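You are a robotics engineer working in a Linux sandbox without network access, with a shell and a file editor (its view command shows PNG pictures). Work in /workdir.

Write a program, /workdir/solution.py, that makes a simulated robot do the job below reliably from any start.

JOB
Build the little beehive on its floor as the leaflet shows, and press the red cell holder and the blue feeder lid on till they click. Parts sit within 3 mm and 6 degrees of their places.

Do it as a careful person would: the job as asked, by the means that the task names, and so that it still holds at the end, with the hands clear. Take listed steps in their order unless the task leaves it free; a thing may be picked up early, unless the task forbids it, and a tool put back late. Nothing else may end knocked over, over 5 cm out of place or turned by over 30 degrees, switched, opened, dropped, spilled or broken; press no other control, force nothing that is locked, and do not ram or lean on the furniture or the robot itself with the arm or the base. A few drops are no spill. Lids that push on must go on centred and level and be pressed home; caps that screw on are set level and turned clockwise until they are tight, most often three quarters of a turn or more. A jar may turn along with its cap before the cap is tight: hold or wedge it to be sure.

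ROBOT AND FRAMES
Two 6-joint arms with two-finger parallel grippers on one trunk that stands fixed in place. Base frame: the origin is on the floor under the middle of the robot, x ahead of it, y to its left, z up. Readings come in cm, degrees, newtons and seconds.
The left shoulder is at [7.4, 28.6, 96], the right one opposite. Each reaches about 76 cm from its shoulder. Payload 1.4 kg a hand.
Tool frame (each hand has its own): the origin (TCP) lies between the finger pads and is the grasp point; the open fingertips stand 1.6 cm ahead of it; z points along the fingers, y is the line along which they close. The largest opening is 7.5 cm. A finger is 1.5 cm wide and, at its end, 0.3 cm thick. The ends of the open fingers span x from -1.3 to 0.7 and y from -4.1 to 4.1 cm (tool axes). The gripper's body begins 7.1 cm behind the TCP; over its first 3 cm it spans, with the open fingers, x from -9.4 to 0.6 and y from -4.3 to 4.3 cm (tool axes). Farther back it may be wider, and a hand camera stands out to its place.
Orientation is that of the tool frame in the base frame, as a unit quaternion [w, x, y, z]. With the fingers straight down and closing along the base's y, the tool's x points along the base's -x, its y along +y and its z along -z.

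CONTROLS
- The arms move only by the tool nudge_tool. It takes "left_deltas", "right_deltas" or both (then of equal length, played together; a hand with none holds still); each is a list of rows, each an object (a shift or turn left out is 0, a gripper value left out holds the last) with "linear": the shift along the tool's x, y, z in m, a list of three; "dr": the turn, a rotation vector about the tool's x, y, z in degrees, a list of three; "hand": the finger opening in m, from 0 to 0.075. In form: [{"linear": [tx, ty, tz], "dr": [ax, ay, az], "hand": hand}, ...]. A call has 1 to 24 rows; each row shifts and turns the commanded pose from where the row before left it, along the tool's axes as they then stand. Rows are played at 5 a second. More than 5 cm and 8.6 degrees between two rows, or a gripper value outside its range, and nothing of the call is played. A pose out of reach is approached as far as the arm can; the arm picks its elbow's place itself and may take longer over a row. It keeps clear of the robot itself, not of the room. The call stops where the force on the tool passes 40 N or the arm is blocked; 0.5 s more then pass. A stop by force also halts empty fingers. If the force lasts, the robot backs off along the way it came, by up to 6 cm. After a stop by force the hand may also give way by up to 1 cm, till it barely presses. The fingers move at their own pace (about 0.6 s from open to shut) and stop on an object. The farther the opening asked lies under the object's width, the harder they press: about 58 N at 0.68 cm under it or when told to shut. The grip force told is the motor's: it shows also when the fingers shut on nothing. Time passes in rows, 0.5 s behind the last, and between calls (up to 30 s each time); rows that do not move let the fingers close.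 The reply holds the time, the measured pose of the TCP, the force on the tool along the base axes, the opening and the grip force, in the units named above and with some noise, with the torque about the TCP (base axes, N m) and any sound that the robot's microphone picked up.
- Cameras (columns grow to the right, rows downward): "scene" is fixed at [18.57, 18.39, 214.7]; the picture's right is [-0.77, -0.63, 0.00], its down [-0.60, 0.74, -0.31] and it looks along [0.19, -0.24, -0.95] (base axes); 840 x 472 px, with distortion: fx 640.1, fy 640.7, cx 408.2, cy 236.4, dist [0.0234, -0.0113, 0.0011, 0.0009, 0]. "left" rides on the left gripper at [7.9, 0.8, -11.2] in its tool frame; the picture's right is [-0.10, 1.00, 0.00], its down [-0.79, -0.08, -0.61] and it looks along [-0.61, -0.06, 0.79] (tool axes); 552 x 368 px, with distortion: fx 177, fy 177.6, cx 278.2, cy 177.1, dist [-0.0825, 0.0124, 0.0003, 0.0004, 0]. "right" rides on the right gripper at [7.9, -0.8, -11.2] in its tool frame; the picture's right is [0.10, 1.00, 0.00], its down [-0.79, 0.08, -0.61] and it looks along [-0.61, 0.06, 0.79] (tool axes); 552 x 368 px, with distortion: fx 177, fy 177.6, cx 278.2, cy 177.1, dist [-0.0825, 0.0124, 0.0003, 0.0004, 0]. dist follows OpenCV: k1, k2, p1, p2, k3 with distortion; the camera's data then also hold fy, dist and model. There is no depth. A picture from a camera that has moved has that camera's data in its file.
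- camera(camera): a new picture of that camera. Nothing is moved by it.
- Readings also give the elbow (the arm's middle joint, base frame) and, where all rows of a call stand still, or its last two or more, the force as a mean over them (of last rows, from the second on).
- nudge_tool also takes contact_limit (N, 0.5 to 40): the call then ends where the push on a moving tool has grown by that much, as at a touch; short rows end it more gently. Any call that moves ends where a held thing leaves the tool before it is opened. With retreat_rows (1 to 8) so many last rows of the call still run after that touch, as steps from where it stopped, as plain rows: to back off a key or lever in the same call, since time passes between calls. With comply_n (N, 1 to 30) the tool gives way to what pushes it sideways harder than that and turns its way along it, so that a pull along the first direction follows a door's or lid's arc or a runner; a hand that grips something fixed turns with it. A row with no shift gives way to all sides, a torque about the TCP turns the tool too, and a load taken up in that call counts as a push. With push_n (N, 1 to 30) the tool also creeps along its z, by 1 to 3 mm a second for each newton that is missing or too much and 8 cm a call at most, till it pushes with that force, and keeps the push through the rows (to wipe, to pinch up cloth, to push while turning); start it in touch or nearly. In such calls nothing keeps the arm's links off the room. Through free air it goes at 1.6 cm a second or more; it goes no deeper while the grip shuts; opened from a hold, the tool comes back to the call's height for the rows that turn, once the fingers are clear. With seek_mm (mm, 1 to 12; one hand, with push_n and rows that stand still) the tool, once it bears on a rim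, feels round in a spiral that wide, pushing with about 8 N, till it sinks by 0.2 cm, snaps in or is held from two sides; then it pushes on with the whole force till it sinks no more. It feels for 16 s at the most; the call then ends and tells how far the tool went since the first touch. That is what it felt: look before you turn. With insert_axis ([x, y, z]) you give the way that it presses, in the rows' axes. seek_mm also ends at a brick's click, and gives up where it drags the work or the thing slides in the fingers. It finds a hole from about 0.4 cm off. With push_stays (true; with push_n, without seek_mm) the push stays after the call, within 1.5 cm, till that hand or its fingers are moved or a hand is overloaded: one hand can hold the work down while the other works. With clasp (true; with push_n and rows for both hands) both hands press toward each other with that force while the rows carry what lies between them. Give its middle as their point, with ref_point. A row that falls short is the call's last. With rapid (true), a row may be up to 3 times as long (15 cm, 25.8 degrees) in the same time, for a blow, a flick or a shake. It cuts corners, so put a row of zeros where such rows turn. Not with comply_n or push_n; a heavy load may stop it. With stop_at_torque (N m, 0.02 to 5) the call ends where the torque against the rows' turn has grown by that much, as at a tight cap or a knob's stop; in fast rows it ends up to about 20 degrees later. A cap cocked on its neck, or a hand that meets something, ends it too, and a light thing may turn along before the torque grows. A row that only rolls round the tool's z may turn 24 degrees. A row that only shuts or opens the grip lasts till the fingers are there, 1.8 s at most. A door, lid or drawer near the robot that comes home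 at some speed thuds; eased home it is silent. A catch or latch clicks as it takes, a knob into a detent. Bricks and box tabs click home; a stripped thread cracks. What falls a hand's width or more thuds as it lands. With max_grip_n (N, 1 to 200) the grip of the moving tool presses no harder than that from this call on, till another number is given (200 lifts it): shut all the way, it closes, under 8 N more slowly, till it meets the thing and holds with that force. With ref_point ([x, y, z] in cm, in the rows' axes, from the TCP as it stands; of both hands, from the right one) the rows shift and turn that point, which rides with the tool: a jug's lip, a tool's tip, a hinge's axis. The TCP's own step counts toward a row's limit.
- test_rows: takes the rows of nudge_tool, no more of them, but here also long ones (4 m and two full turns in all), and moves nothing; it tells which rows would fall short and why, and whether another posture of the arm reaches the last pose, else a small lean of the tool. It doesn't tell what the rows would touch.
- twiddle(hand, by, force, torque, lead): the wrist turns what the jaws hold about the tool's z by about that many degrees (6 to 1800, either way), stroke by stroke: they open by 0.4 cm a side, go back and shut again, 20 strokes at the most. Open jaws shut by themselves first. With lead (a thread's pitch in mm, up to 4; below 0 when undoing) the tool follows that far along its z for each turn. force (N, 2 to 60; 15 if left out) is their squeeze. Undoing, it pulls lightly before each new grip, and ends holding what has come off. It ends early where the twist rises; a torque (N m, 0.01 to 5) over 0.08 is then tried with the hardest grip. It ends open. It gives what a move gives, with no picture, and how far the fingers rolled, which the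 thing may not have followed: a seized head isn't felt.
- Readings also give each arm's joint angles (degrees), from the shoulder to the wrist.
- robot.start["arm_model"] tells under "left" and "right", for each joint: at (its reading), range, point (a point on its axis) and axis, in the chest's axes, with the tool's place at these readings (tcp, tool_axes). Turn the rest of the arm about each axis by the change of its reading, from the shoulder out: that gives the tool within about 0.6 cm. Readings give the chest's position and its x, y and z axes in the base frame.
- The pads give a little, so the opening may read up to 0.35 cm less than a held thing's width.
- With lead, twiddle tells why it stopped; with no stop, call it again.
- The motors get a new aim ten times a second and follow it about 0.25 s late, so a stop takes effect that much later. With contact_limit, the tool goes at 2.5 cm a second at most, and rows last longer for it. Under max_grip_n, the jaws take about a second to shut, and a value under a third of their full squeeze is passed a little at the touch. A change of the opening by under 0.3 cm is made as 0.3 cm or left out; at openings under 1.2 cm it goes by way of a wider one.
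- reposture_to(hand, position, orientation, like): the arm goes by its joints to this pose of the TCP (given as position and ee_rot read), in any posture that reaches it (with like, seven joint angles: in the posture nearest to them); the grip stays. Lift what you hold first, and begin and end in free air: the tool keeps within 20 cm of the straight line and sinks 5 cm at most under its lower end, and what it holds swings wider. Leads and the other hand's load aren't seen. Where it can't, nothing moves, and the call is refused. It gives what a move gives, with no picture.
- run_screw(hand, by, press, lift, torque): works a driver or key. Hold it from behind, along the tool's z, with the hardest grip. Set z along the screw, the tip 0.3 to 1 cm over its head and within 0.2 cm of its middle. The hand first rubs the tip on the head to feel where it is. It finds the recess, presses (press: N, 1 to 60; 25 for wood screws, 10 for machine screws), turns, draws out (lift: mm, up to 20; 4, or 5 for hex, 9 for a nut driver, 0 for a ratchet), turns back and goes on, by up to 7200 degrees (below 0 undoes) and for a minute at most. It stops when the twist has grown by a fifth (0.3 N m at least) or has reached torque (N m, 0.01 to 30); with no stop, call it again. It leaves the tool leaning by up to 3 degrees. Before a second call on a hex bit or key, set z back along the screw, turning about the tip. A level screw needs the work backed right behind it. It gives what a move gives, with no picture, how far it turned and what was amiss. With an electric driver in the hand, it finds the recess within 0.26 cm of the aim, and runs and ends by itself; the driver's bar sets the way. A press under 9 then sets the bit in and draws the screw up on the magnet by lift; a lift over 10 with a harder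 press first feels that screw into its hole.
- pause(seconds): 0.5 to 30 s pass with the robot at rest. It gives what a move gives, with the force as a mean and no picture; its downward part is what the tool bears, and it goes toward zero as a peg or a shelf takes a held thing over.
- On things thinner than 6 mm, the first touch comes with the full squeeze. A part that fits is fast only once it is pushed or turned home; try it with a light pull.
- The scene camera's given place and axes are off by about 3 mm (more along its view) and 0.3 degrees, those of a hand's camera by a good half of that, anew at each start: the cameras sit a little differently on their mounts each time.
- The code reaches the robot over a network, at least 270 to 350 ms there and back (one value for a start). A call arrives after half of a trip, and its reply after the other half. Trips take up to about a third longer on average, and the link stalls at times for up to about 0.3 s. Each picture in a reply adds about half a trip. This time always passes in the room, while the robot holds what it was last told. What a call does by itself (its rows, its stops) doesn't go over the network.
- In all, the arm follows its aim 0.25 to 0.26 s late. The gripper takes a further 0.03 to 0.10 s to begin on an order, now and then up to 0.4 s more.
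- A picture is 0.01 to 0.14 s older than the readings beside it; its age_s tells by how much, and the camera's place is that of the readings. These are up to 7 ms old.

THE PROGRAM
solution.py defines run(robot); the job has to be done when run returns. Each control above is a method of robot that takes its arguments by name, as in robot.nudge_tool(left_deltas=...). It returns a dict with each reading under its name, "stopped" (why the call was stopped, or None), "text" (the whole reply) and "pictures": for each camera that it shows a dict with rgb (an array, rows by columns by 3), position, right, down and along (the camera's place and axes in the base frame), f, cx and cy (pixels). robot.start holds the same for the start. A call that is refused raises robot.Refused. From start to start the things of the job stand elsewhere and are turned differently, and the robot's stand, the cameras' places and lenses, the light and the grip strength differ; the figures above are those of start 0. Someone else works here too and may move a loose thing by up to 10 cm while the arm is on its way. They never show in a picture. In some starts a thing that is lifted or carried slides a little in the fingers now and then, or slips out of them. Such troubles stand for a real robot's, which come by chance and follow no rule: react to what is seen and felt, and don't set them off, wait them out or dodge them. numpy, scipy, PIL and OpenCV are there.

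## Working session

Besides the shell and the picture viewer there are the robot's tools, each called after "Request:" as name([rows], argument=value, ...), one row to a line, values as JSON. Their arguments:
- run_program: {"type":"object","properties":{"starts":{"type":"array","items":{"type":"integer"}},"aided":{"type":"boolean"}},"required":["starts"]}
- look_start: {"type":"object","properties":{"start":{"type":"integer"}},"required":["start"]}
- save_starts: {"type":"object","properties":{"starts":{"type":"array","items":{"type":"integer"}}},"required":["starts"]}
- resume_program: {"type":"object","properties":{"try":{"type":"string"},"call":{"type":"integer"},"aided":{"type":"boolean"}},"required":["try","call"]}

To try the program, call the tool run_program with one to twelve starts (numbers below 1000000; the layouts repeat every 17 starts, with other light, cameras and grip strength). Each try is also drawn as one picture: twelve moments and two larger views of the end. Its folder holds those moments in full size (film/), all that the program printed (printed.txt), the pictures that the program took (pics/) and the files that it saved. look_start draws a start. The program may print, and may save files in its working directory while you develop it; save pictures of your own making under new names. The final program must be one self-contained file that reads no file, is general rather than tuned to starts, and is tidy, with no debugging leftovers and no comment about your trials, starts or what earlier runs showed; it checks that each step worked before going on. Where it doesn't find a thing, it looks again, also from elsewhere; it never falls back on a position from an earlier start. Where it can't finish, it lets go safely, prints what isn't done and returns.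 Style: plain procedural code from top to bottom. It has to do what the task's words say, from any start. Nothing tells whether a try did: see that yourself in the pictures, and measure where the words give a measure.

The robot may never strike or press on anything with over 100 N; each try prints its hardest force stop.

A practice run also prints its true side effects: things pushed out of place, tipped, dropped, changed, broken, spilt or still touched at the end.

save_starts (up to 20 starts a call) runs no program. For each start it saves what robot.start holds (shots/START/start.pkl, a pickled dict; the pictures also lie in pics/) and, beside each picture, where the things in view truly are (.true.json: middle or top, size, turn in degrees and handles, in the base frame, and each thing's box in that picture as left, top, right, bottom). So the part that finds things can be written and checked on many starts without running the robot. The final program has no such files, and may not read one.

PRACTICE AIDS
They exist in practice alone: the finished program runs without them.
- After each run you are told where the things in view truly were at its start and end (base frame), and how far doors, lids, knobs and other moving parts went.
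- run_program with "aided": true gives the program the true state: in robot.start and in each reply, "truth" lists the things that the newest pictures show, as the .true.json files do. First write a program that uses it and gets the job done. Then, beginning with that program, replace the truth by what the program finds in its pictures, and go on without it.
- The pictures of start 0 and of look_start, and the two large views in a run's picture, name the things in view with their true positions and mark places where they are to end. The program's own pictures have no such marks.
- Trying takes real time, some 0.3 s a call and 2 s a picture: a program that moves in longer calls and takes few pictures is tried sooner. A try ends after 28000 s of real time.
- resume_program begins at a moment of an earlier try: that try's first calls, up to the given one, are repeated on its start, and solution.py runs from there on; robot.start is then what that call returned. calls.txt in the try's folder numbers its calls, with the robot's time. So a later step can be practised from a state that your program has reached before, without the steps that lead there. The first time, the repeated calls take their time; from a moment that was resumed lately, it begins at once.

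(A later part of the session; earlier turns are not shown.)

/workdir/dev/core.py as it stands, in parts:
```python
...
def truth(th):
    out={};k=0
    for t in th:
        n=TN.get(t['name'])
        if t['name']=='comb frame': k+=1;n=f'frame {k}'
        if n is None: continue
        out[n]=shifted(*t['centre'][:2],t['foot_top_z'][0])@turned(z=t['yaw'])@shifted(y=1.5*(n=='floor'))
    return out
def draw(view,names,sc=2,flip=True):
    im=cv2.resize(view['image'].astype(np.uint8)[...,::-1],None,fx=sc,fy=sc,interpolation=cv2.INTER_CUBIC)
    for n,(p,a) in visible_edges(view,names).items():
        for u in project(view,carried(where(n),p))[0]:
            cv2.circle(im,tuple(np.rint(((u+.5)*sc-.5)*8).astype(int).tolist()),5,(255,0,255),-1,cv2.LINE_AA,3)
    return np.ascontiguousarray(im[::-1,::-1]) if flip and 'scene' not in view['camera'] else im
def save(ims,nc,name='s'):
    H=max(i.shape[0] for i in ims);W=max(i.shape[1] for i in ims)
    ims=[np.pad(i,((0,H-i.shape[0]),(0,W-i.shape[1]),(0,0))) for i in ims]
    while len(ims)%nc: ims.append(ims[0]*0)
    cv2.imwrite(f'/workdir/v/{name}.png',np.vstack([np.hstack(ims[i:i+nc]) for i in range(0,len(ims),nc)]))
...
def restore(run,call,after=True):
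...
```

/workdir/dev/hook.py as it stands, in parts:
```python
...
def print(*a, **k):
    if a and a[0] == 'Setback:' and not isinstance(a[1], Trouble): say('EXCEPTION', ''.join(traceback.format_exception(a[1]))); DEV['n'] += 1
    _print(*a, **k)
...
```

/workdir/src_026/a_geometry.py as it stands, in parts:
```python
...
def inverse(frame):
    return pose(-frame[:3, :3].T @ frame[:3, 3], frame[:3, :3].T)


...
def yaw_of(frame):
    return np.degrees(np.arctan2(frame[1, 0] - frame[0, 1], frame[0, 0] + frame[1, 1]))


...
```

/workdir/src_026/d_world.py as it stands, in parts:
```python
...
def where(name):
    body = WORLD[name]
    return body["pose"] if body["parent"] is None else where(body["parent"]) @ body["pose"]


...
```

```bash
cd /workdir; awk -F'[][ ]' '$2>=812 && $2<=960' runs/026_start42/trace.txt | sed -E 's/ +/ /g; s/\[ /[/g' | cut -c1-200 | head -130
```

```text
[812 1629s] bear 11 [0.5, -0.1, 11.2] [45.72 -0.09 91.37]
[813 1630s] bear 14 [-0.7, -0.5, 11.7] [45.61 -0.14 91.26]
[814 1632s] bear 17 [0.4, 0.1, 15.6] [45.55 -0.12 91.2 ]
[815 1633s] TEXT heard: snap
[815 1633s] bear 20 [1.0, 0.8, 19.2] [45.53 -0.09 91.01]
[815 1633s] === press_home right None
[816 1637s] bear 0 [2.0, 1.4, 1.3] [45.77 0.05 91.55]
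[817 1639s] grip right 3.8000000000000003 3.82 0.1
[818 1641s] creep r ask [0.01 0. 1. ] got [0.24 0.08 1.71] dq [0. 0. -2.27 2.28 0. 0. ] err [-0.08 -0.08 -1.34 0.8 0.03 -0.01]
[819 1644s] creep r ask [-0.03 -0.02 2.81] got [0.16 -0.02 2.94] dq [0. 0.89 -7.98 7.53 0. 0. ] err [-0.15 0.26 -0.7 0.26 -0.11 -0.1 ]
[821 1644s] look 1.0s all 0.91 l:0.08,0.1 r:0.08,0.2 | floor n242 s0.79 c0.73 e0.91 d0.07,0.0 | dish n208 s0.90 c0.15 e0.91 d0.02,0.0 | lid n363 s0.92 c0.97 e0.92 d0.17,0.1 MISS [-0.06 -0.02 0.03 -0.6
[821 1644s] === build_in lid None
[821 1644s] plan roof None
[821 1644s] plan roof ('left', '16.8 pitch 60 open 6.866666666666667 37')
[823 1653s] travel left [-16. 63. 52. 29. -50. -49.] err [0.05 -1.41 0.92 0.15 0.91 0.77]
[824 1653s] look 0.3s all 0.71 l:0.96,0.9 | roof n396 s0.72 c0.71 e0.72 d0.01,0.1
[825 1656s] creep l ask [0.49 0.14 -2.07] got [0.73 0.12 -1.3 ] dq [0.28 2.53 0. -2.76 0. -0.88] err [0.03 -0.78 0.22 -0.7 -0.03 0.39]
[826 1658s] creep l ask [-0.25 0.05 -0.8 ] got [-0.22 -0.05 -0.96] dq [0. 0.71 0. 0.44 0. -0.48] err [-0.1 0.27 -0.16 -0.03 -0.09 -0.32]
[827 1658s] look 0.2s all 0.81 l:0.10,0.3 | roof n402 s0.81 c0.71 e0.81 d0.00,0.0
[828 1662s] creep l ask [-0.07 0.02 -2.02] got [0.01 0.01 -1.94] dq [0. 2.21 0. -1.3 0. 0. ] err [0.01 0. -0.12 -0.12 0.01 -0. ]
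[829 1664s] grip left 0 0.0 39.8
[830 1665s] grip left 6.866666666666667 6.88 0.0
[830 1665s] TROUBLE the fingers missed the roof
[831 1667s] bear 0 [-0.3, 0.5, 0.4] [66.38 23.64 82.92]
[832 1669s] creep l ask [0. -0. 1.] got [-0.4 0.06 -0.03] dq [0. -1.12 0. 0.85 0. 0. ] err [-0.04 0.85 0.09 0.53 0.02 -0.01]
[833 1672s] creep l ask [0.49 -0.12 3.5 ] got [0.22 0.01 2.83] dq [0. -3.61 0. 1.02 0. 0.59] err [0.04 0.53 0.13 0.3 -0.01 0.01]
[834 1675s] creep l ask [0.14 -0.04 3.48] got [0.1 -0.07 3.34] dq [0. -1.99 -4.14 6.02 0. 0. ] err [-0.04 0.24 -0.27 0.3 -0.01 0. ]
[835 1676s] bear 0 [-2.2, -1.6, -0.8] [46.03 0.03 96.65]
[837 1682s] travel left [15. -32. 110. 78. 0. 0.] err [-0.07 -0.48 -0.53 0.05 -0.23 -0.39]
[839 1688s] travel right [-15. -32. 110. 78. 0. 0.] err [-0.08 -0.51 -0.27 0.04 -0.32 -0.3 ]
[842 1688s] aim left 0.83
[842 1688s] aim right 0.82
[842 1688s] look 1.7s all 0.89 l:0.68,0.5 r:0.40,0.4
[844 1698s] travel left [5. 31. 103. 9. 33. 73.] err [-0.05 -0.6 0.2 0.64 -0.42 -0.38]
[847 1706s] travel right [40. 49. 57. 21. 4. 45.] err [-0.03 -0.8 0.38 0.57 0.04 -0.17]
[849 1706s] look 0.7s all 0.88 l:0.37,1.4 r:0.77,1.1
[849 1706s] find roof 2 0.48 None [67.26 24.45 74. ] 78 tilt 0
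[849 1706s] plan roof None
[849 1706s] plan roof ('left', '16.5 pitch 60 open 6.4 30')
[852 1718s] travel right [-15. -32. 110. 78. 0. 0.] err [0.22 -0.5 -0.5 0.3 0.28 0.5 ]
[855 1726s] travel left [-15. 68. 42. 35. -50. -49.] err [0.1 -0.84 -0.05 0.47 1.14 0.33]
[856 1726s] look 0.3s all 0.68 l:0.99,1.5 | roof n379 s0.69 c0.72 e0.69 d0.01,0.1
[857 1729s] creep l ask [0.1 0.02 -1.98] got [0.12 -0.22 -1.35] dq [-0.32 0. 5.62 -7.26 -1.4 1.82] err [-0.16 -0.98 0.64 -0.19 0.2 -0.21]
[858 1731s] creep l ask [-0.01 0.22 -0.64] got [-0.15 0.18 -1.06] dq [0. 0.87 0. -0.8 -0.83 0.54] err [-0.03 0.39 -0.13 0.38 0.22 0.06]
[859 1733s] creep l ask [0.18 0.05 0.38] got [0.05 -0.02 0.03] dq [0. 0. -0.53 0. -0.43 0. ] err [-0. 0.06 0.36 0.01 0.44 -0.1 ]
[860 1735s] creep l ask [0.11 0.06 0.39] got [0.28 -0.03 0.78] dq [0. 0. -0.69 0.47 -0.37 0. ] err [-0.04 0.17 -1.13 0.72 -0.02 -0. ]
[861 1735s] look 0.2s all 0.57 l:0.10,0.1 | roof n378 s0.58 c0.71 e0.58 d0.01,0.0
[861 1735s] look BOLD2.5 0.3s all 0.68 l:0.13,2.6 | roof n382 s0.69 c0.72 e0.69 d0.01,0.1
[862 1739s] creep l ask [0.03 0.14 -2.46] got [-0.04 0.08 -2.08] dq [0.35 4.77 -5.39 3.74 0.98 -0.63] err [-0.08 -0.98 1.26 -0.67 -0.08 -0.17]
[863 1741s] creep l ask [0.01 0.03 -0.38] got [-0.02 -0.05 -0.21] dq [0. 0. 1.02 -1.43 0. 0.86] err [-0.09 -0.07 -0.26 0.38 0.01 0.35]
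[864 1743s] grip left 0 0.0 44.2
[865 1745s] grip left 6.4 6.44 0.0
[865 1745s] TROUBLE the fingers missed the roof
[866 1747s] bear 0 [-1.1, 0.3, 0.0] [66.73 23.8 82.89]
[867 1749s] creep l ask [-0. 0. 1.] got [-0.37 0.06 0.11] dq [0. -1.09 0. 0.82 0. 0. ] err [-0.03 0.71 0.09 0.56 0.02 -0.01]
[868 1752s] creep l ask [0.46 -0.11 3.37] got [0.1 -0.05 2.66] dq [0. -3.4 0. 0.91 0. 0.61] err [-0.03 0.41 0.32 0.51 -0.02 -0.3 ]
[869 1753s] bear 0 [0.4, -0.5, 0.7] [21.07 -34.06 105.61]
[871 1759s] travel left [15. -32. 110. 78. 0. 0.] err [-0.09 -0.3 -1.18 0.41 -0.31 -0.2 ]
[871 1759s] travel right [-15. -32. 110. 78. 0. 0.] err [0.19 -0.34 -0.47 0.35 0.31 0.5 ]
[874 1759s] aim left 0.84
[874 1759s] aim right 0.85
[874 1759s] look 1.7s all 0.91 l:0.33,0.2 r:0.22,0.2
[876 1769s] travel left [5. 32. 101. 10. 33. 74.] err [0.18 -0.21 -0.7 1.06 -0.39 -0.22]
[879 1777s] travel right [40. 51. 54. 23. 4. 45.] err [-0.06 -0.56 -0.29 1.21 0.14 -0.35]
[881 1777s] look 0.7s all 0.86 l:0.63,0.9 r:0.67,1.1
[881 1777s] find roof 2 0.65 None [67.44 24.67 74. ] 73 tilt 0
[881 1777s] plan roof None
[881 1777s] plan roof ('left', '15.9 pitch 60 open 6.866666666666667 37')
[884 1789s] travel right [-15. -32. 110. 78. 0. 0.] err [-0.27 -0.52 -0.51 0.32 -0.03 0.11]
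[887 1797s] travel left [-13. 56. 67. 9. -39. -35.] err [0.16 -0.44 0.4 0.21 0.78 0.76]
[888 1797s] look 0.3s all 0.69 l:0.53,0.8 | roof n396 s0.70 c0.73 e0.70 d0.02,0.1
[889 1800s] creep l ask [0.38 -0.32 -1.92] got [0.54 -0.46 -1.73] dq [-0.29 2.58 0. -2.97 -0.41 -0.53] err [-0.09 0.13 -0.57 0.19 0.1 0.34]
[890 1802s] creep l ask [-0.17 0.11 -0.1 ] got [-0.15 0.01 -0.07] dq [0. 0. 0. 0.6 -0.39 -0.55] err [-0.02 -0.08 0.08 -0.09 0.25 -0.14]
[891 1802s] look 0.2s all 0.78 l:0.16,0.6 | roof n401 s0.78 c0.72 e0.78 d0.00,0.0
[892 1805s] creep l ask [0.05 0.26 -2.26] got [0.28 0.2 -1.84] dq [0. 2.82 0. -2.47 -0.93 0.57] err [0.07 -0.32 -0.03 -0.46 0.35 0.22]
[893 1807s] creep l ask [-0.24 0.08 -0.37] got [-0.2 0.21 -0.3 ] dq [0.27 0. 0. 1.15 0.98 -0.45] err [0.09 -0.04 0.03 -0.14 -0.16 0.05]
[894 1810s] grip left 0 0.0 41.6
[895 1811s] grip left 6.866666666666667 6.89 0.1
[895 1811s] TROUBLE the fingers missed the roof
[896 1813s] bear 0 [2.3, -0.8, 0.4] [66.96 24.71 83.12]
[897 1815s] creep l ask [0. -0. 1.] got [0.02 0.01 0.89] dq [0. -1.17 0. 0.93 0. 0. ] err [0.02 0.14 -0.02 -0.14 0.02 -0. ]
[898 1818s] creep l ask [0.03 -0.01 2.58] got [-0. 0.05 2.51] dq [0. -2.96 0. 2.11 0. 0. ] err [0.06 -0. 0.11 -0.01 0.09 0. ]
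[899 1821s] creep l ask [0.13 -0.03 3.47] got [0.01 0.01 3.37] dq [0. -2.77 -2.98 5.68 0. 0. ] err [0. -0.13 0.41 -0.12 -0.04 0.01]
[900 1822s] bear 0 [0.1, 0.9, -0.9] [20.96 -34.39 105.69]
[902 1828s] travel left [15. -32. 110. 78. 0. 0.] err [0.3 -0.13 -0.94 0.3 -0.4 0.1 ]
[902 1828s] travel right [-15. -32. 110. 78. 0. 0.] err [-0.5 -0.44 -0.63 0.43 -0. 0. ]
[905 1828s] aim left 0.79
[905 1828s] aim right 0.81
[905 1828s] look 1.5s all 0.82 l:0.50,0.5 r:0.13,0.2
[907 1838s] travel left [11. 42. 81. 33. 45. 97.] err [-0.02 -0.58 0.08 0.34 -0.93 -0.88]
[910 1846s] travel right [40. 52. 53. 23. 4. 45.] err [-0.19 -0.36 -0.31 1.14 0.17 -0.23]
[912 1846s] look 0.7s all 0.88 l:0.77,0.6 r:0.72,1.0
[912 1846s] find roof 2 0.78 None [68.42 24.9 74. ] 64 tilt 0
[912 1846s] plan roof None
[912 1846s] plan roof ('left', '14.6 pitch 60 open 6.4 30')
[915 1858s] travel right [-15. -32. 110. 78. 0. 0.] err [0.06 -0.29 -0.67 0.41 0.24 0.29]
[918 1866s] travel left [-12. 62. 56. 16. -39. -29.] err [0.05 -0.94 0.91 0.33 0.76 0.37]
[919 1866s] look 0.3s all 0.75 l:0.57,1.0 | roof n382 s0.76 c0.74 e0.76 d0.01,0.0
[920 1869s] creep l ask [0.25 -0.17 -2.06] got [0.43 -0.12 -1.56] dq [0. 2.36 0. -1.93 0. -2.14] err [0.08 -0.39 -0.03 -0.32 0.04 0.23]
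[921 1871s] creep l ask [-0.2 -0.11 -0.52] got [-0.25 -0.15 -0.53] dq [-0.36 0.57 0. 0. -0.95 0. ] err [0.01 -0.11 0.12 0.13 0.24 0. ]
[922 1871s] look 0.2s all 0.72 l:0.08,0.1 | roof n393 s0.73 c0.73 e0.73 d0.01,0.1
[923 1875s] creep l ask [0.09 0.09 -2.16] got [0.03 0.05 -2.1 ] dq [0. 2.55 0. -2.22 -0.42 0. ] err [-0.02 -0.1 -0.1 0.43 0.09 -0.09]
[924 1877s] grip left 0 0.0 44.7
[925 1879s] grip left 6.4 6.35 0.1
[925 1879s] TROUBLE the fingers missed the roof
[926 1880s] bear 0 [1.6, 0.0, -0.3] [68.02 24.61 83.22]
[927 1882s] creep l ask [0. -0. 1.] got [-0.26 0.08 0.31] dq [0. -1.12 0. 0.87 0. 0. ] err [0.03 0.5 0.08 0.42 -0. -0.2 ]
[928 1885s] creep l ask [0.36 -0.08 3.17] got [0.33 -0.08 2.66] dq [0. -2.29 -2.6 4.21 0. 0. ] err [0. 0.67 -0.37 0.13 0. -0.1 ]
[929 1888s] creep l ask [0.15 -0.03 3.48] got [0.14 -0. 3.45] dq [0. -2.08 -3.96 5.94 0. 0. ] err [0.03 0.01 0.02 0.01 0.01 -0.11]
[930 1889s] bear 0 [-0.1, 0.3, -0.7] [20.91 -34.41 105.68]
[932 1895s] travel left [15. -32. 110. 78. 0. 0.] err [0.52 -0.31 -1.13 0.39 -0.42 -0.1 ]
[932 1895s] travel right [-15. -32. 110. 78. 0. 0.] err [0.08 -0.16 -0.7 0.45 0.22 0.29]
[935 1895s] aim left 0.79
[935 1895s] aim right 0.83
[935 1895s] look 1.7s all 0.82 l:0.36,0.4 r:0.06,0.1
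[937 1906s] travel left [11. 44. 77. 36. 45. 97.] err [0.17 -0.88 0.39 0.4 -1.17 -0.49]
[940 1913s] travel right [39. 55. 46. 26. 3. 44.] err [-0.19 -0.99 -0.89 1.14 -0.21 -0.18]
[942 1913s] look 0.7s all 0.89 l:0.42,0.7 r:0.75,1.1
[942 1913s] find roof 2 0.78 None [68.59 25.42 74. ] 54 tilt 0
[942 1913s] plan roof None
[942 1913s] plan roof ('left', '13.2 pitch 52 open 6.4 30')
[945 1925s] travel right [-15. -32. 110. 78. 0. 0.] err [0.02 -0.31 -0.74 0.27 0.08 0.3 ]
[948 1933s] travel left [-8. 62. 51. 23. -25. -22.] err [0.22 -0.94 0.85 0.49 0.5 0.1 ]
[949 1933s] look 0.4s all 0.81 l:0.77,0.8 | roof n414 s0.82 c0.75 e0.82 d0.00,0.0
[950 1936s] creep l ask [0.5 -0.79 -2.18] got [0.41 -0.78 -2. ] dq [-0.73 2.73 0. -3.04 -0.63 -1.21] err [-0.1 -0.25 0.08 0.29 -0.44 -0.31]
[951 1936s] look 0.2s all 0.76 l:0.15,0.5 | roof n407 s0.77 c0.75 e0.76 d0.01,0.0
[952 1939s] creep l ask [0.1 -0.02 -2.27] got [0.3 -0.03 -1.8 ] dq [0. 2.53 0. -1.95 0. 0. ] err [0.01 -0.41 0.13 -0.49 -0.02 0.01]
[953 1942s] creep l ask [-0.22 0.03 -0.47] got [-0.3 0.11 -0.55] dq [0. 0. 0.89 -0.5 0. 0. ] err [0.05 -0.14 0.42 -0.21 -0.01 0. ]
[954 1943s] grip left 0 1.94 58.1
[955 1946s] creep l ask [0.14 -0.02 3.48] got [0.14 0.03 3.27] dq [0. -2.61 -2.94 5.46 0. 0. ] err [0.05 0.16 0.16 -0.32 -0. -0.1 ]
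```

```bash
cd /workdir; sed -n 1,260p src/h_plan.py
```

```text
# ----------------------------------------------------------------------------------------------------------- planning
# Choices are weighed by costs; BARRED or more means that it can't be done.

BARRED = 100.0
REGRASP = 14.0          # above this cost a part is set down and taken anew, where that is cheaper
REST = {"left": np.array([15.0, -32, 110, 78, 0, 0]), "right": np.array([-15.0, -32, 110, 78, 0, 0])}
WAY_ROOM = 3.5          # that a brisk move keeps from everything
MOST_INWARD = 72.0      # the swing at which an arm meets the trunk
SHUNNED = {hand: [] for hand in HANDS}      # postures in which a step has failed, each with its cost
OPENINGS = {}                               # what best_opening has worked out
TRUNK = make_shape([(-20, 14, -50, 50, 0, 97), (-20, 12, -14, 14, 97, 160)], spacing=20)


def skin(hulls, spacing):
    """Points all over these convex pieces."""
    points = []
    for face in np.vstack([hull["faces"] for hull in hulls]):
        count = int(np.ceil(length(face - np.roll(face, 1, axis=0)).max() / spacing))
        points += [(i, j, count - i - j) @ face / count for i in range(count + 1) for j in range(count + 1 - i)]
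    points = np.array(points)
    spread = np.unique(np.round(points / spacing), axis=0, return_index=True)[1]
    return np.vstack([points[spread]] + [hull["corners"] for hull in hulls])


FINGER_SKIN = np.vstack([skin(FINGER_HULLS[:1], 0.5), skin(FINGER_HULLS[1:], 1.2)])
PALM_SKIN = skin(PALM_HULLS + CAMERA_HULLS, 2.0)
ROUGH_SKINS = skin(FINGER_HULLS, 4.0), skin(PALM_HULLS + CAMERA_HULLS, 4.0)
HAND_CORNERS = np.vstack([PALM_HULLS[0]["corners"], CAMERA_HULLS[0]["corners"]])
LINK_SKINS = {index: skin([LINK_HULLS[index]], spacing) for index, spacing in ((2, 6.0), (3, 3.5))}
HAND_MARGINS = np.r_[np.tile(0.07 * (1.6 - FINGER_SKIN[:, 2]), 2), np.full(len(PALM_SKIN), 1.0)]


def hand_points(opening, finger=FINGER_SKIN, palm=PALM_SKIN):
    finger = finger + (0, opening / 2, 0)
    return np.vstack([finger, finger * (1, -1, 1), palm])


def hand_room(tool, opening, names):
    """The least room, up to 1 cm, that the hand has beyond its margins."""
    points = carried(tool, hand_points(opening))
    room = min(1.0, np.min(points[:, 2] - np.minimum(HAND_MARGINS, 0.75)) - TABLE + 0.1)
    for name in names:
        local = into(where(name), points)
        near = outside_bounds(SHAPES[name], local) < HAND_MARGINS + room
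        if near.any():
            room = min(room, np.min(depth_outside(SHAPES[name], local[near]) - HAND_MARGINS[near]))
    return room


def crowding(hand, tool, opening, names):
    """The cost of the nearness of a hand and its forearm to these things."""
    room = hand_room(tool, opening, names)
    if room < -0.15:
        return BARRED * (1 - room)
    frames = joint_frames(hand, joints_to_read(hand, tool))
    forearm = np.vstack([carried(frames[index], points) for index, points in LINK_SKINS.items()])
    gap = min([gaps_to(name, where(name), forearm) for name in names] + [forearm[:, 2].min() - TABLE])
    return BARRED if gap < 1.5 else 8 * max(0.3 - room, 0) + 1 - room + max(4 - gap, 0)


def strain(hand, tools, placing=False):
    """The cost of tool poses for the arm's joints and for coming near to the trunk or the table. A stretched arm is
    unsteady, which matters most in placing."""
    joints = joints_to_read(hand, tools)
    room = np.minimum(joints - JOINT_LOW, JOINT_HIGH - joints)
    room[..., 0] = np.minimum(room[..., 0], MOST_INWARD + joints[..., 0] * np.sign(ARM_FOOT[hand][1]))
    nearest = np.min(tools[..., ::2, :3] @ HAND_CORNERS.T, axis=-1) + tools[..., ::2, 3]
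    room = np.concatenate([room, nearest - (TRUNK["high"][0], TABLE)], axis=-1)
    tight = np.maximum(1 - room[..., :7] / (40, 40, 60, 18, 70, 35, 10), 0)
    stretched = (60 if placing else 8) * np.maximum(1 - room[..., 2] / 40, 0) ** 2
    shunned = sum(cost * np.maximum(1 - length(joints - posture) / 30, 0) for posture, cost in SHUNNED[hand])
    barred = BARRED * (room < (5, 5, 16, 4, 8, 6, 3.5, 0.5)).any(axis=-1) + 5 * (room[..., 6] < 5.2)
    return tight ** 2 @ (3, 3, 6, 2, 3, 3, 5) + stretched + shunned + barred


def lifting_strain(hand, name, tools, placing=False):
    """The cost of holding a part with these tool poses and of lifting it from there."""
    lifted = strain(hand, shifted(z=max(PARTS[name]["lift"], 2.5) + 2) @ tools)
    rolled = is_round(name) & (np.abs(tools[..., 2, 1]) > 0.3)
    return strain(hand, tools, placing) + np.where(lifted < BARRED, lifted / 2, lifted) + BARRED * rolled


def grasp_strain(hand, name, frames, placing=False):
    """The cost of holding a part at these poses, for each of its grasps, in the turn that suits the arm best."""
    part = PARTS[name]
    tools = frames[..., None, None, :, :] @ part["turns"][:, None] @ part["grasps"]
    return lifting_strain(hand, name, tools, placing).min(axis=-2) + part["costs"]


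def holder_of(name):
    return WORLD[name]["parent"] if WORLD[name]["parent"] in HANDS else None


def tool_for(name, frame):
    """The pose of the tool that brings the part it holds to this pose."""
    return frame @ inverse(WORLD[name]["pose"])


def rough_cost(name, starts, goals):
    """The cost of taking a part from start to goal poses in one grasp, whatever stands in the way."""
    costs = [0.6 * grasp_strain(hand, name, starts) + grasp_strain(hand, name, goals, True) for hand in HANDS]
    return np.min(costs, axis=(0, -1))


def others_than(name):
    return [other for other in things() if name not in lineage(other)]


def slanted(grasps, up, skew, lean):
    """The grasps, turned about the way up and leant aside, with the fingertips kept in their place."""
    out = turned(*up * skew) @ grasps @ turned(x=lean)
    out[..., 3] += (grasps - out) @ (0, 0, 1.6, 1)
    return out


def best_opening(hand, tool, width, slant):
    """The cost of a hand's nearness to things as it stands round a part, and the opening for that."""
    key = hash((hand, tool.tobytes(), width, *(where(name).tobytes() for name in things())))
    if key not in OPENINGS:
        wide = min(width + 2.4 + slant / 15, 7.5)
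        OPENINGS[key] = min((crowding(hand, tool, opening, things()) + wide - opening, opening)
                            for opening in np.maximum(wide - np.array([0, 0.8, 1.4]), width + 0.7))
    return OPENINGS[key]


def best_grasp(name, goal, slants=((0, 0),)):
    """The best plan to take a part, to the goal if one is given, with one of these pairs of skew and lean; None if
    there is none. A part that is taken at a slant comes to lie squarely in the fingers."""
    part = PARTS[name]
    square = part["turns"][:, None] @ part["grasps"]
    grasps = np.concatenate([slanted(square, where(name)[2, :3], *slant) for slant in slants], axis=1)
    slant_of, widths = np.repeat(np.abs(slants), len(part["widths"]), axis=0), np.tile(part["widths"], len(slants))
    own_costs = np.tile(part["costs"], len(slants)) + slant_of @ (1 / 6, 1 / 4)
    square = np.tile(square, (1, len(slants), 1, 1))
    tools = where(name) @ grasps, where(name) @ grasps if goal is None else goal @ square
    costs = [np.array([lifting_strain(hand, name, tools[end], end) + own_costs for hand in HANDS]) for end in (0, 1)]
    openings = {}
    while True:
        totals = 0.6 * costs[0].min(axis=1) + costs[1].min(axis=1)
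        side, index = np.unravel_index(totals.argmin(), totals.shape)
        if totals[side, index] >= BARRED / 2:
            return None
        keys = [(end, side, costs[end][side, :, index].argmin(), index) for end in (0, 1)]
        hand, width, slant = HANDS[side], widths[index], slant_of[index].sum()
        if all(key in openings for key in keys):
            return {"cost": totals[side, index], "hand": hand, "opening": openings[keys[0]], "width": width,
                    "grasp": grasps[keys[0][2], index], "square": square[keys[0][2], index], "slant": slant}
        end, _, way, _ = key = next(key for key in keys if key not in openings)
        tool = tools[end][way, index]
        if end == 0:
            cost, openings[key] = best_opening(hand, tool, width, slant)
        else:
            cost, openings[key] = crowding(hand, tool, width + 0.7, others_than(name)), None
        costs[end][side, way, index] += cost


def best_placing(name, goal):
    """The cost and the tool's pose to put a held part at the goal, in the turn that suits the arm best."""
    hand, tools = holder_of(name), tool_for(name, goal @ PARTS[name]["turns"])
    costs = lifting_strain(hand, name, tools, True)
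    costs += [crowding(hand, tool, ARMS[hand]["width"] + 0.7, others_than(name)) for tool in tools]
    return costs.min(), tools[costs.argmin()]


def plan_grasp(name, goal=None):
    """The hand, grasp and opening to take a part to the goal; at a slant only if no hand can take it squarely."""
    if name not in loose_things() or best_grasp(name, None):
        return best_grasp(name, goal)
    skews = [0] if is_standing(name) and is_round(name) else range(-45, 46, 15)
    return best_grasp(name, goal, list(itertools.product(skews, (0, -7, 7, -14, 14))))


def moving_cost(name, goal):
    """The cost of bringing a part to the goal in one grasp, from the hand or from where it lies."""
    if holder_of(name):
        return best_placing(name, goal)[0]
    plan = plan_grasp(name, goal)
    return plan["cost"] if plan else BARRED


def seating_cost(name):
    """The cost of bringing a part to its seat in one square grasp."""
    if holder_of(name):
        return best_placing(name, seat_of(name))[0]
    plan = best_grasp(name, seat_of(name))
    return plan["cost"] if plan else BARRED


def fetching_cost(name, spot, site, upright_spots=()):
    """The cost of taking a part from this spot to its seat, with the hive at that site built up to it. If it lies on
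    its side there, the cost of standing it up at one of the upright spots."""
    now, cost = dict(WORLD), 0
    put(name, spot)
    if not is_standing(name):
        cost = min((moving_cost(name, upright) for upright in upright_spots), default=BARRED)
    elif name in ORDER:
        put("floor", site)
        for earlier in ORDER[len(BUILT):ORDER.index(name)]:
            put(earlier, seat_of(earlier), PARTS[earlier]["carrier"])
        cost = seating_cost(name)
    WORLD.update(now)
    return cost


def footprint(name, margin, on_side=False):
    """Points all over a part's outline on the table, in its own axes."""
    low, high = SHAPES[name]["low"] - margin, SHAPES[name]["high"] + margin
    x, y, z = (np.linspace(low[i], high[i], int((high[i] - low[i]) / 1.5) + 2) for i in range(3))
    return corners(x, y, z if on_side else (0.5,))


def table_poses(xs, ys, turns):
    return np.array([shifted(x, y, TABLE) @ turned(z=turn) for x, y, turn in corners(xs, ys, turns)])


def spread_over(frames, points):
    return np.einsum("nij,mj->nmi", frames[:, :3, :3], points) + frames[:, None, :3, 3]


def gaps_to(name, frame, points):
    """How near each set of points comes to a thing at that pose."""
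    return outside_bounds(SHAPES[name], into(frame, points)).min(axis=-1)


def table_cost(points, room):
    """The cost of each set of points for lying off the table, or with less than this room from anything unknown."""
    known = known_cells(things()) | GROUND["ours"]
    clear = (known | (off_table(CELLS) > -1.5)).reshape(90, -1).astype(np.uint8)
    clear = cv2.morphologyEx(clear, cv2.MORPH_CLOSE, np.ones((3, 3)))
    gaps = cell_values(cv2.distanceTransform(clear, cv2.DIST_L2, 5), points).min(axis=-1)
    free = (cell_values(known, points) & (off_table(points) < -0.5)).all(axis=-1)
    return BARRED * ~free + np.maximum(room - gaps, 0) ** 2 / 4


def site_points(sites):
    """The table that the hive needs at these poses of its floor."""
    return spread_over(sites, np.vstack([footprint("floor", 0.3), footprint("roof", 0.3)]))


def unlike(frames, costs, shift, turn):
    """The indices of these poses by rising cost, leaving out what is barred and what is much like an earlier one."""
    costs, turns = costs.copy(), np.array([yaw_of(frame) for frame in frames])
    while costs.size and costs.min() < BARRED:
        index = costs.argmin()
        near = length((frames - frames[index])[:, :2, 3]) < shift
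        costs[near & (abs(wrapped(turns - turns[index])) < turn)] = np.inf
        yield index


def building_cost(site, set_aside):
    """The cost of all grasps that it takes to build the hive at a site, with some small parts taken out of the way."""
    now = dict(WORLD)
    for name in set_aside:
        forget(name)
    cost = 0 if np.allclose(site, where("floor")) else moving_cost("floor", site)
    put("floor", site)
    for name in ORDER:
        if cost < BARRED:
```

```bash
cd /workdir/dev; export OMP_NUM_THREADS=1 OPENBLAS_NUM_THREADS=1; cat > t8.py <<'E'
from core import *
ims=[]
for c in (827,891,922,951):
    V,e=restore('026_start42',c)
    T=truth(e[7]) if isinstance(e[7],list) else None
    print(c, where('roof')[:3,3], yaw_of(where('roof')), T and 'roof' in T and (T['roof'][:3,3], yaw_of(T['roof'])))
    print('  tool in roof', (inverse(where('roof'))@where('left'))[:3].round(2).tolist())
    ims.append(draw(V[0],['roof','left'],1))
save(ims,2)
E
python t8.py
```

```text
827 [66.81 24.16 74.  ] 84.22448649611981 (array([67.3, 24. , 74. ]), np.float64(-96.00000000000001))
  tool in roof [[-0.44, 0.59, 0.68, -0.55], [0.24, 0.8, -0.54, 0.73], [-0.87, -0.07, -0.5, 9.85]]
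891 [67.46 24.66 74.  ] 72.56761188057503 (array([68.4, 24.7, 74. ]), np.float64(-108.0))
  tool in roof [[-0.44, 0.59, 0.68, -0.8], [0.23, 0.8, -0.55, 0.79], [-0.87, -0.08, -0.49, 10.1]]
922 [68.42 24.91 74.  ] 64.08808951766096 (array([69.5, 24.9, 74. ]), np.float64(-116.00000000000001))
  tool in roof [[-0.44, 0.5, 0.75, -0.74], [0.25, 0.87, -0.43, 0.65], [-0.86, 0.0, -0.5, 9.96]]
951 [68.58 25.41 74.  ] 54.15475747750843 (array([69.9, 25.4, 74. ]), np.float64(-126.0))
  tool in roof [[-0.53, 0.5, 0.69, -0.57], [0.3, 0.87, -0.39, 0.63], [-0.79, 0.0, -0.61, 10.21]]
```

View /workdir/v/s.png

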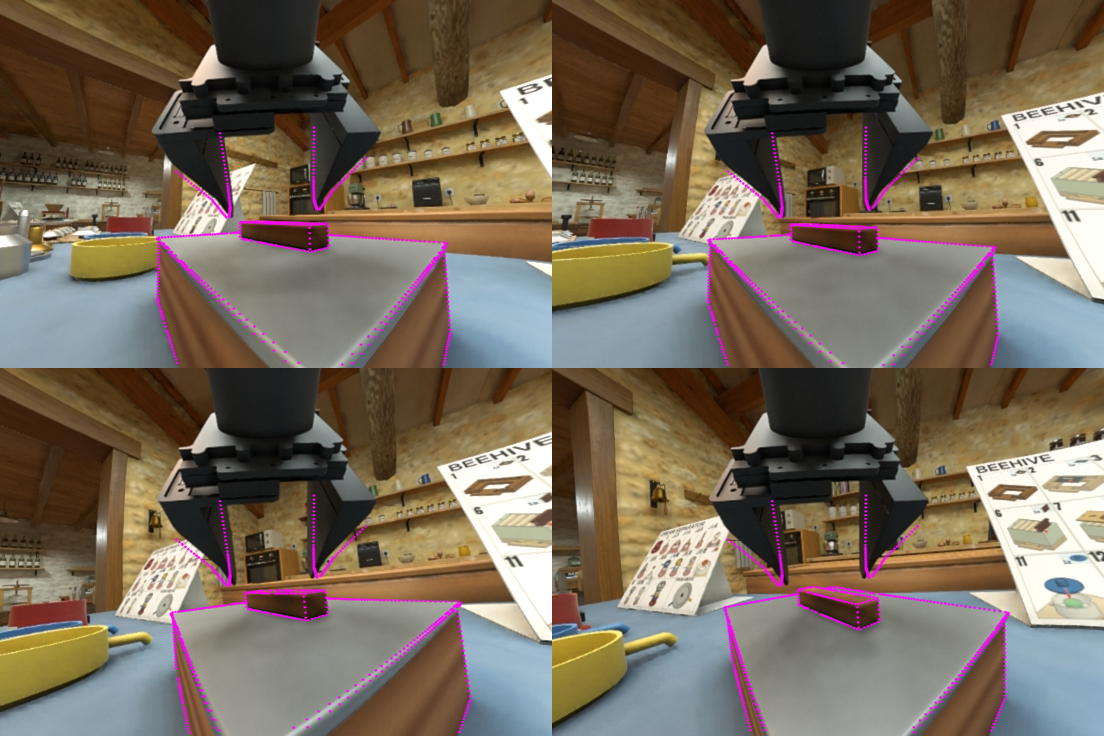

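```bash
cd /workdir; for r in runs/02[3-6]_start*; do echo $r $(grep -m1 "find roof.* None" $r/trace.txt | sed -E 's/ +/ /g' | cut -d']' -f2-3 | cut -c1-60) "|" $(grep "plan roof (" $r/trace.txt | tail -n 1 | cut -d' ' -f5-) "|" $(grep -c "missed the roof" $r/trace.txt); done; awk -F'[][ ]' '$2>=808 && $2<=850' runs/026_start49/trace.txt | sed -E 's/ +/ /g; s/\[ /[/g' | cut -c1-170 | head -50
```

```text
runs/023_start111 find roof 1 0.56 None [55.05 21.35 74. ] 92 tilt 0 | | 0
runs/023_start112 find roof 1 0.73 None [56.44 23.09 74. ] 93 tilt 0 | | 0
runs/023_start114 find roof 1 0.74 None [60.99 14.36 74. ] -12 tilt 0 | | 0
runs/023_start115 find roof 1 0.75 None [60.03 22.65 74. ] 3 tilt 0 | | 0
runs/023_start116 find roof 3 0.47 None [51.73 21.78 74. ] 48 tilt 0 | | 0
runs/023_start117 find roof 1 0.60 None [66.87 14.85 74. ] 77 tilt 0 | | 0
runs/023_start118 find roof 1 0.54 None [60.03 10.6 74. ] -0 tilt 0 | | 0
runs/023_start119 find roof 1 0.63 None [61.95 12.58 74. ] 10 tilt 0 | | 0
runs/023_start126 find roof 1 0.85 None [56.9 11.47 74. ] 93 tilt 0 | | 0
runs/023_start128 find roof 1 0.59 None [55.28 20.95 74. ] 91 tilt 0 | | 0
runs/023_start145 find roof 3 0.51 None [54.98 20.81 74. ] 91 tilt 0 | | 0
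runs/023_start26 | | 0
runs/025_start17 find roof 1 0.76 None [62.28 12.54 74. ] 11 tilt 0 | ('left', '3.6 pitch 45 open 4.4 0') | 0
runs/025_start24 find roof 1 0.63 None [56.98 10.46 74. ] 93 tilt 0 | ('left', '3.1 pitch 45 open 4.4 0') | 0
runs/025_start26 find roof 3 0.55 None [55. 21.24 74. ] 92 tilt 0 | ('left', '3.5 pitch 38 open 4.4 0') | 0
runs/025_start30 find roof 1 0.43 None [59.53 24.17 74. ] 4 tilt 0 | ('right', '1.3 pitch 30 open 4.4 0') | 0
runs/025_start31 find roof 1 0.61 None [52.68 22.12 74. ] 49 tilt 0 | ('left', '1.7 pitch 22 open 4.4 0') | 0
runs/025_start33 find roof 1 0.54 None [60.29 11.38 74. ] 0 tilt 0 | | 0
runs/025_start37 find roof 1 0.43 None [49.98 26.94 74. ] -1 tilt 0 | ('left', '1.6 pitch 30 open 4.4 0') | 0
runs/025_start49 find roof 1 0.63 None [66.68 14.9 74. ] 77 tilt 0 | ('right', '1.0 pitch 30 open 4.4 0') | 2
runs/026_start31 find roof 1 0.65 None [52.68 22.12 74. ] 49 tilt 0 | ('left', '1.7 pitch 22 open 4.4 0') | 0
runs/026_start33 find roof 1 0.52 None [60.28 11.38 74. ] 0 tilt 0 | ('left', '1.8 pitch 38 open 4.4 0') | 0
runs/026_start36 find roof 1 0.56 None [59.87 27.55 74. ] 107 tilt 0 | ('left', '6.1 pitch 45 open 5.4 15') | 0
runs/026_start38 find roof 1 0.58 None [57.43 15.35 74. ] 6 tilt 0 | ('left', '8.4 pitch 45 open 4.4 0') | 0
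runs/026_start40 find roof 1 0.72 None [59.54 25.1 74. ] 13 tilt 0 | | 0
runs/026_start42 find roof 1 0.73 None [66.83 24.07 74. ] 84 tilt 0 | ('left', '13.2 pitch 52 open 6.4 30') | 4
runs/026_start43 find roof 1 0.44 None [55.1 19.13 74. ] 91 tilt 0 | ('left', '3.7 pitch 38 open 4.4 0') | 0
runs/026_start49 find roof 1 0.66 None [66.68 14.9 74. ] 77 tilt 0 | ('left', '14.3 pitch 52 open 6.4 30') | 1
[808 1578s] creep r ask [0.01 0.01 1. ] got [0.05 0.2 1.4 ] dq [0. 0. -2.28 2.33 0. 0. ] err [0.17 -0.13 -0.61 0.34 -0.02 0.01]
[809 1581s] creep r ask [0.14 -0.08 3.11] got [0.36 -0.02 3.84] dq [0. 0. -6.98 6.66 0.49 0. ] err [0.05 -0.33 -0.9 0.38 0.33 -0. ]
[811 1581s] look 1.0s all 0.86 l:0.05,0.1 r:0.07,0.1 | floor n196 s0.65 c0.65 e0.84 d0.06,0.0 | dish n213 s0.87 c0.23 e0.89 d0.03,0.0 | lid n354 s0.90 c0.97 e0.89 d0.11,0
[811 1581s] === build_in lid None
[811 1581s] plan roof None
[811 1581s] plan roof ('left', '17.0 pitch 52 open 7.4 45')
[813 1589s] travel left [-8. 59. 54. 26. 37. 36.] err [0.07 -0.84 0.73 0.69 -0.51 -0.04]
[814 1589s] look 0.5s all 0.75 l:0.44,0.8 | roof n388 s0.81 c0.72 e0.81 d0.07,0.2
[815 1592s] creep l ask [0.39 -0.4 -2.08] got [0.42 -0.23 -1.85] dq [0. 2.73 0. -2.88 1.46 0.69] err [0.13 -0.29 0.04 0.2 -0.07 0.31]
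[816 1594s] creep l ask [-0.02 -0.2 -0.12] got [0. -0.1 -0.08] dq [-0.44 0. 0. 0. -1.14 -0.57] err [0.16 -0.01 0. 0.01 0.27 0.17]
[817 1594s] look 0.3s all 0.70 l:0.07,0.2 | roof n365 s0.72 c0.80 e0.72 d0.03,0.1
[818 1598s] creep l ask [-0.04 -0.14 -2.34] got [0.07 -0.05 -2.51] dq [0. 0. 6.4 -8.25 0.4 -0.78] err [0.05 0.18 0.1 -0.46 -0.21 -0.02]
[819 1600s] grip left 0 0.0 40.9
[820 1601s] grip left 7.4 7.45 0.0
[820 1601s] TROUBLE the fingers missed the roof
[821 1603s] bear 0 [-3.0, 0.2, 0.1] [66.02 13.84 83.26]
[822 1605s] creep l ask [0. -0. 0.99] got [-0.2 0. 0.17] dq [0. -1.11 0. 0.74 0. 0. ] err [-0.02 0.81 -0.09 0.17 0.01 -0.1 ]
[823 1608s] creep l ask [0.32 -0.04 3.31] got [0.11 0.07 2.59] dq [0. -2.34 -2.95 4.64 0. 0. ] err [0.07 0.5 0.31 -0.01 -0.02 0.1 ]
[824 1609s] bear 0 [0.0, 0.4, -0.1] [49.82 -6.04 96.33]
[826 1615s] travel left [15. -32. 110. 78. 0. 0.] err [-0.9 -0.34 -0.2 -0.75 0. -0.6 ]
[828 1620s] travel right [-15. -32. 110. 78. 0. 0.] err [0.33 0.98 -0.08 -0.76 -0.43 -0.59]
[831 1620s] aim left 0.80
[831 1620s] aim right 0.79
[831 1620s] look 1.8s all 0.81 l:0.09,0.1 r:0.15,0.2
[831 1620s] find roof 3 0.96 None [67.16 14.22 74. ] 91 tilt 0
[833 1634s] travel left [-2. 31. 99. 13. 37. 83.] err [0.08 -0.46 0.44 0.61 -0.39 -0.43]
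[835 1640s] travel right [23. 41. 71. 17. -21. 26.] err [-0.06 0.29 0.19 0.73 0.16 -0.3 ]
[837 1640s] look 0.8s all 0.83 l:0.47,0.7 r:0.71,0.9
[837 1640s] find roof 2 0.54 None [67.2 14.16 74. ] 91 tilt 0
[837 1640s] plan roof None
[837 1640s] plan roof ('left', '14.3 pitch 52 open 6.4 30')
[839 1647s] travel left [-9. 63. 47. 29. 37. 37.] err [0.07 -0.58 -0.43 0.13 -0.48 0.41]
[840 1647s] look 0.4s all 0.78 l:0.34,0.1 | roof n257 s0.76 c0.68 e0.76 d0.13,0.0
[841 1650s] creep l ask [-0.3 -0.1 -2.89] got [-0.17 -0.09 -2.4 ] dq [0. 2.9 0. -0.58 0.66 0.44] err [0.03 -0.34 -0.21 -0.01 -0.05 -0.14]
[842 1653s] creep l ask [-0.17 0. -0.49] got [-0.25 0.1 -1.04] dq [0. -1.13 3.62 -3.15 0. -0.5 ] err [0.08 0.83 -0.72 0.66 0. -0.1 ]
[843 1655s] creep l ask [0.09 -0.1 0.55] got [0.21 -0.14 0.93] dq [0. 0. -1.11 1.01 0.42 0.48] err [0. -0.09 -0.55 0.34 0.09 -0.09]
[844 1657s] creep l ask [-0.1 0.01 -0.38] got [-0.31 0.02 -0.75] dq [0. 0. 0.81 -0.66 0. 0. ] err [-0.02 0.07 0.46 0.04 0. -0.1 ]
[845 1657s] look 0.3s all 0.77 l:0.16,0.3 | roof n296 s0.68 c0.79 e0.68 d0.03,0.3
[846 1660s] creep l ask [0.32 0.13 -1.71] got [0.2 0.1 -1.76] dq [0. 0. 4.56 -6.33 -0.79 -0.63] err [0.01 0.16 -0.36 0.61 0.17 -0.16]
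[847 1662s] grip left 0 1.95 59.7
[848 1665s] creep l ask [0.14 -0.02 3.48] got [0.2 -0.09 3.13] dq [0. -2.42 -3.3 5.63 0. 0. ] err [-0.04 0.58 -0.32 -0.24 0.04 -0.02]
[849 1665s] look 0.4s all 0.80 l:0.23,0.3 | roof n241 s0.73 c0.84 e0.73 d0.60,1.2
[849 1665s] === pick roof None
```

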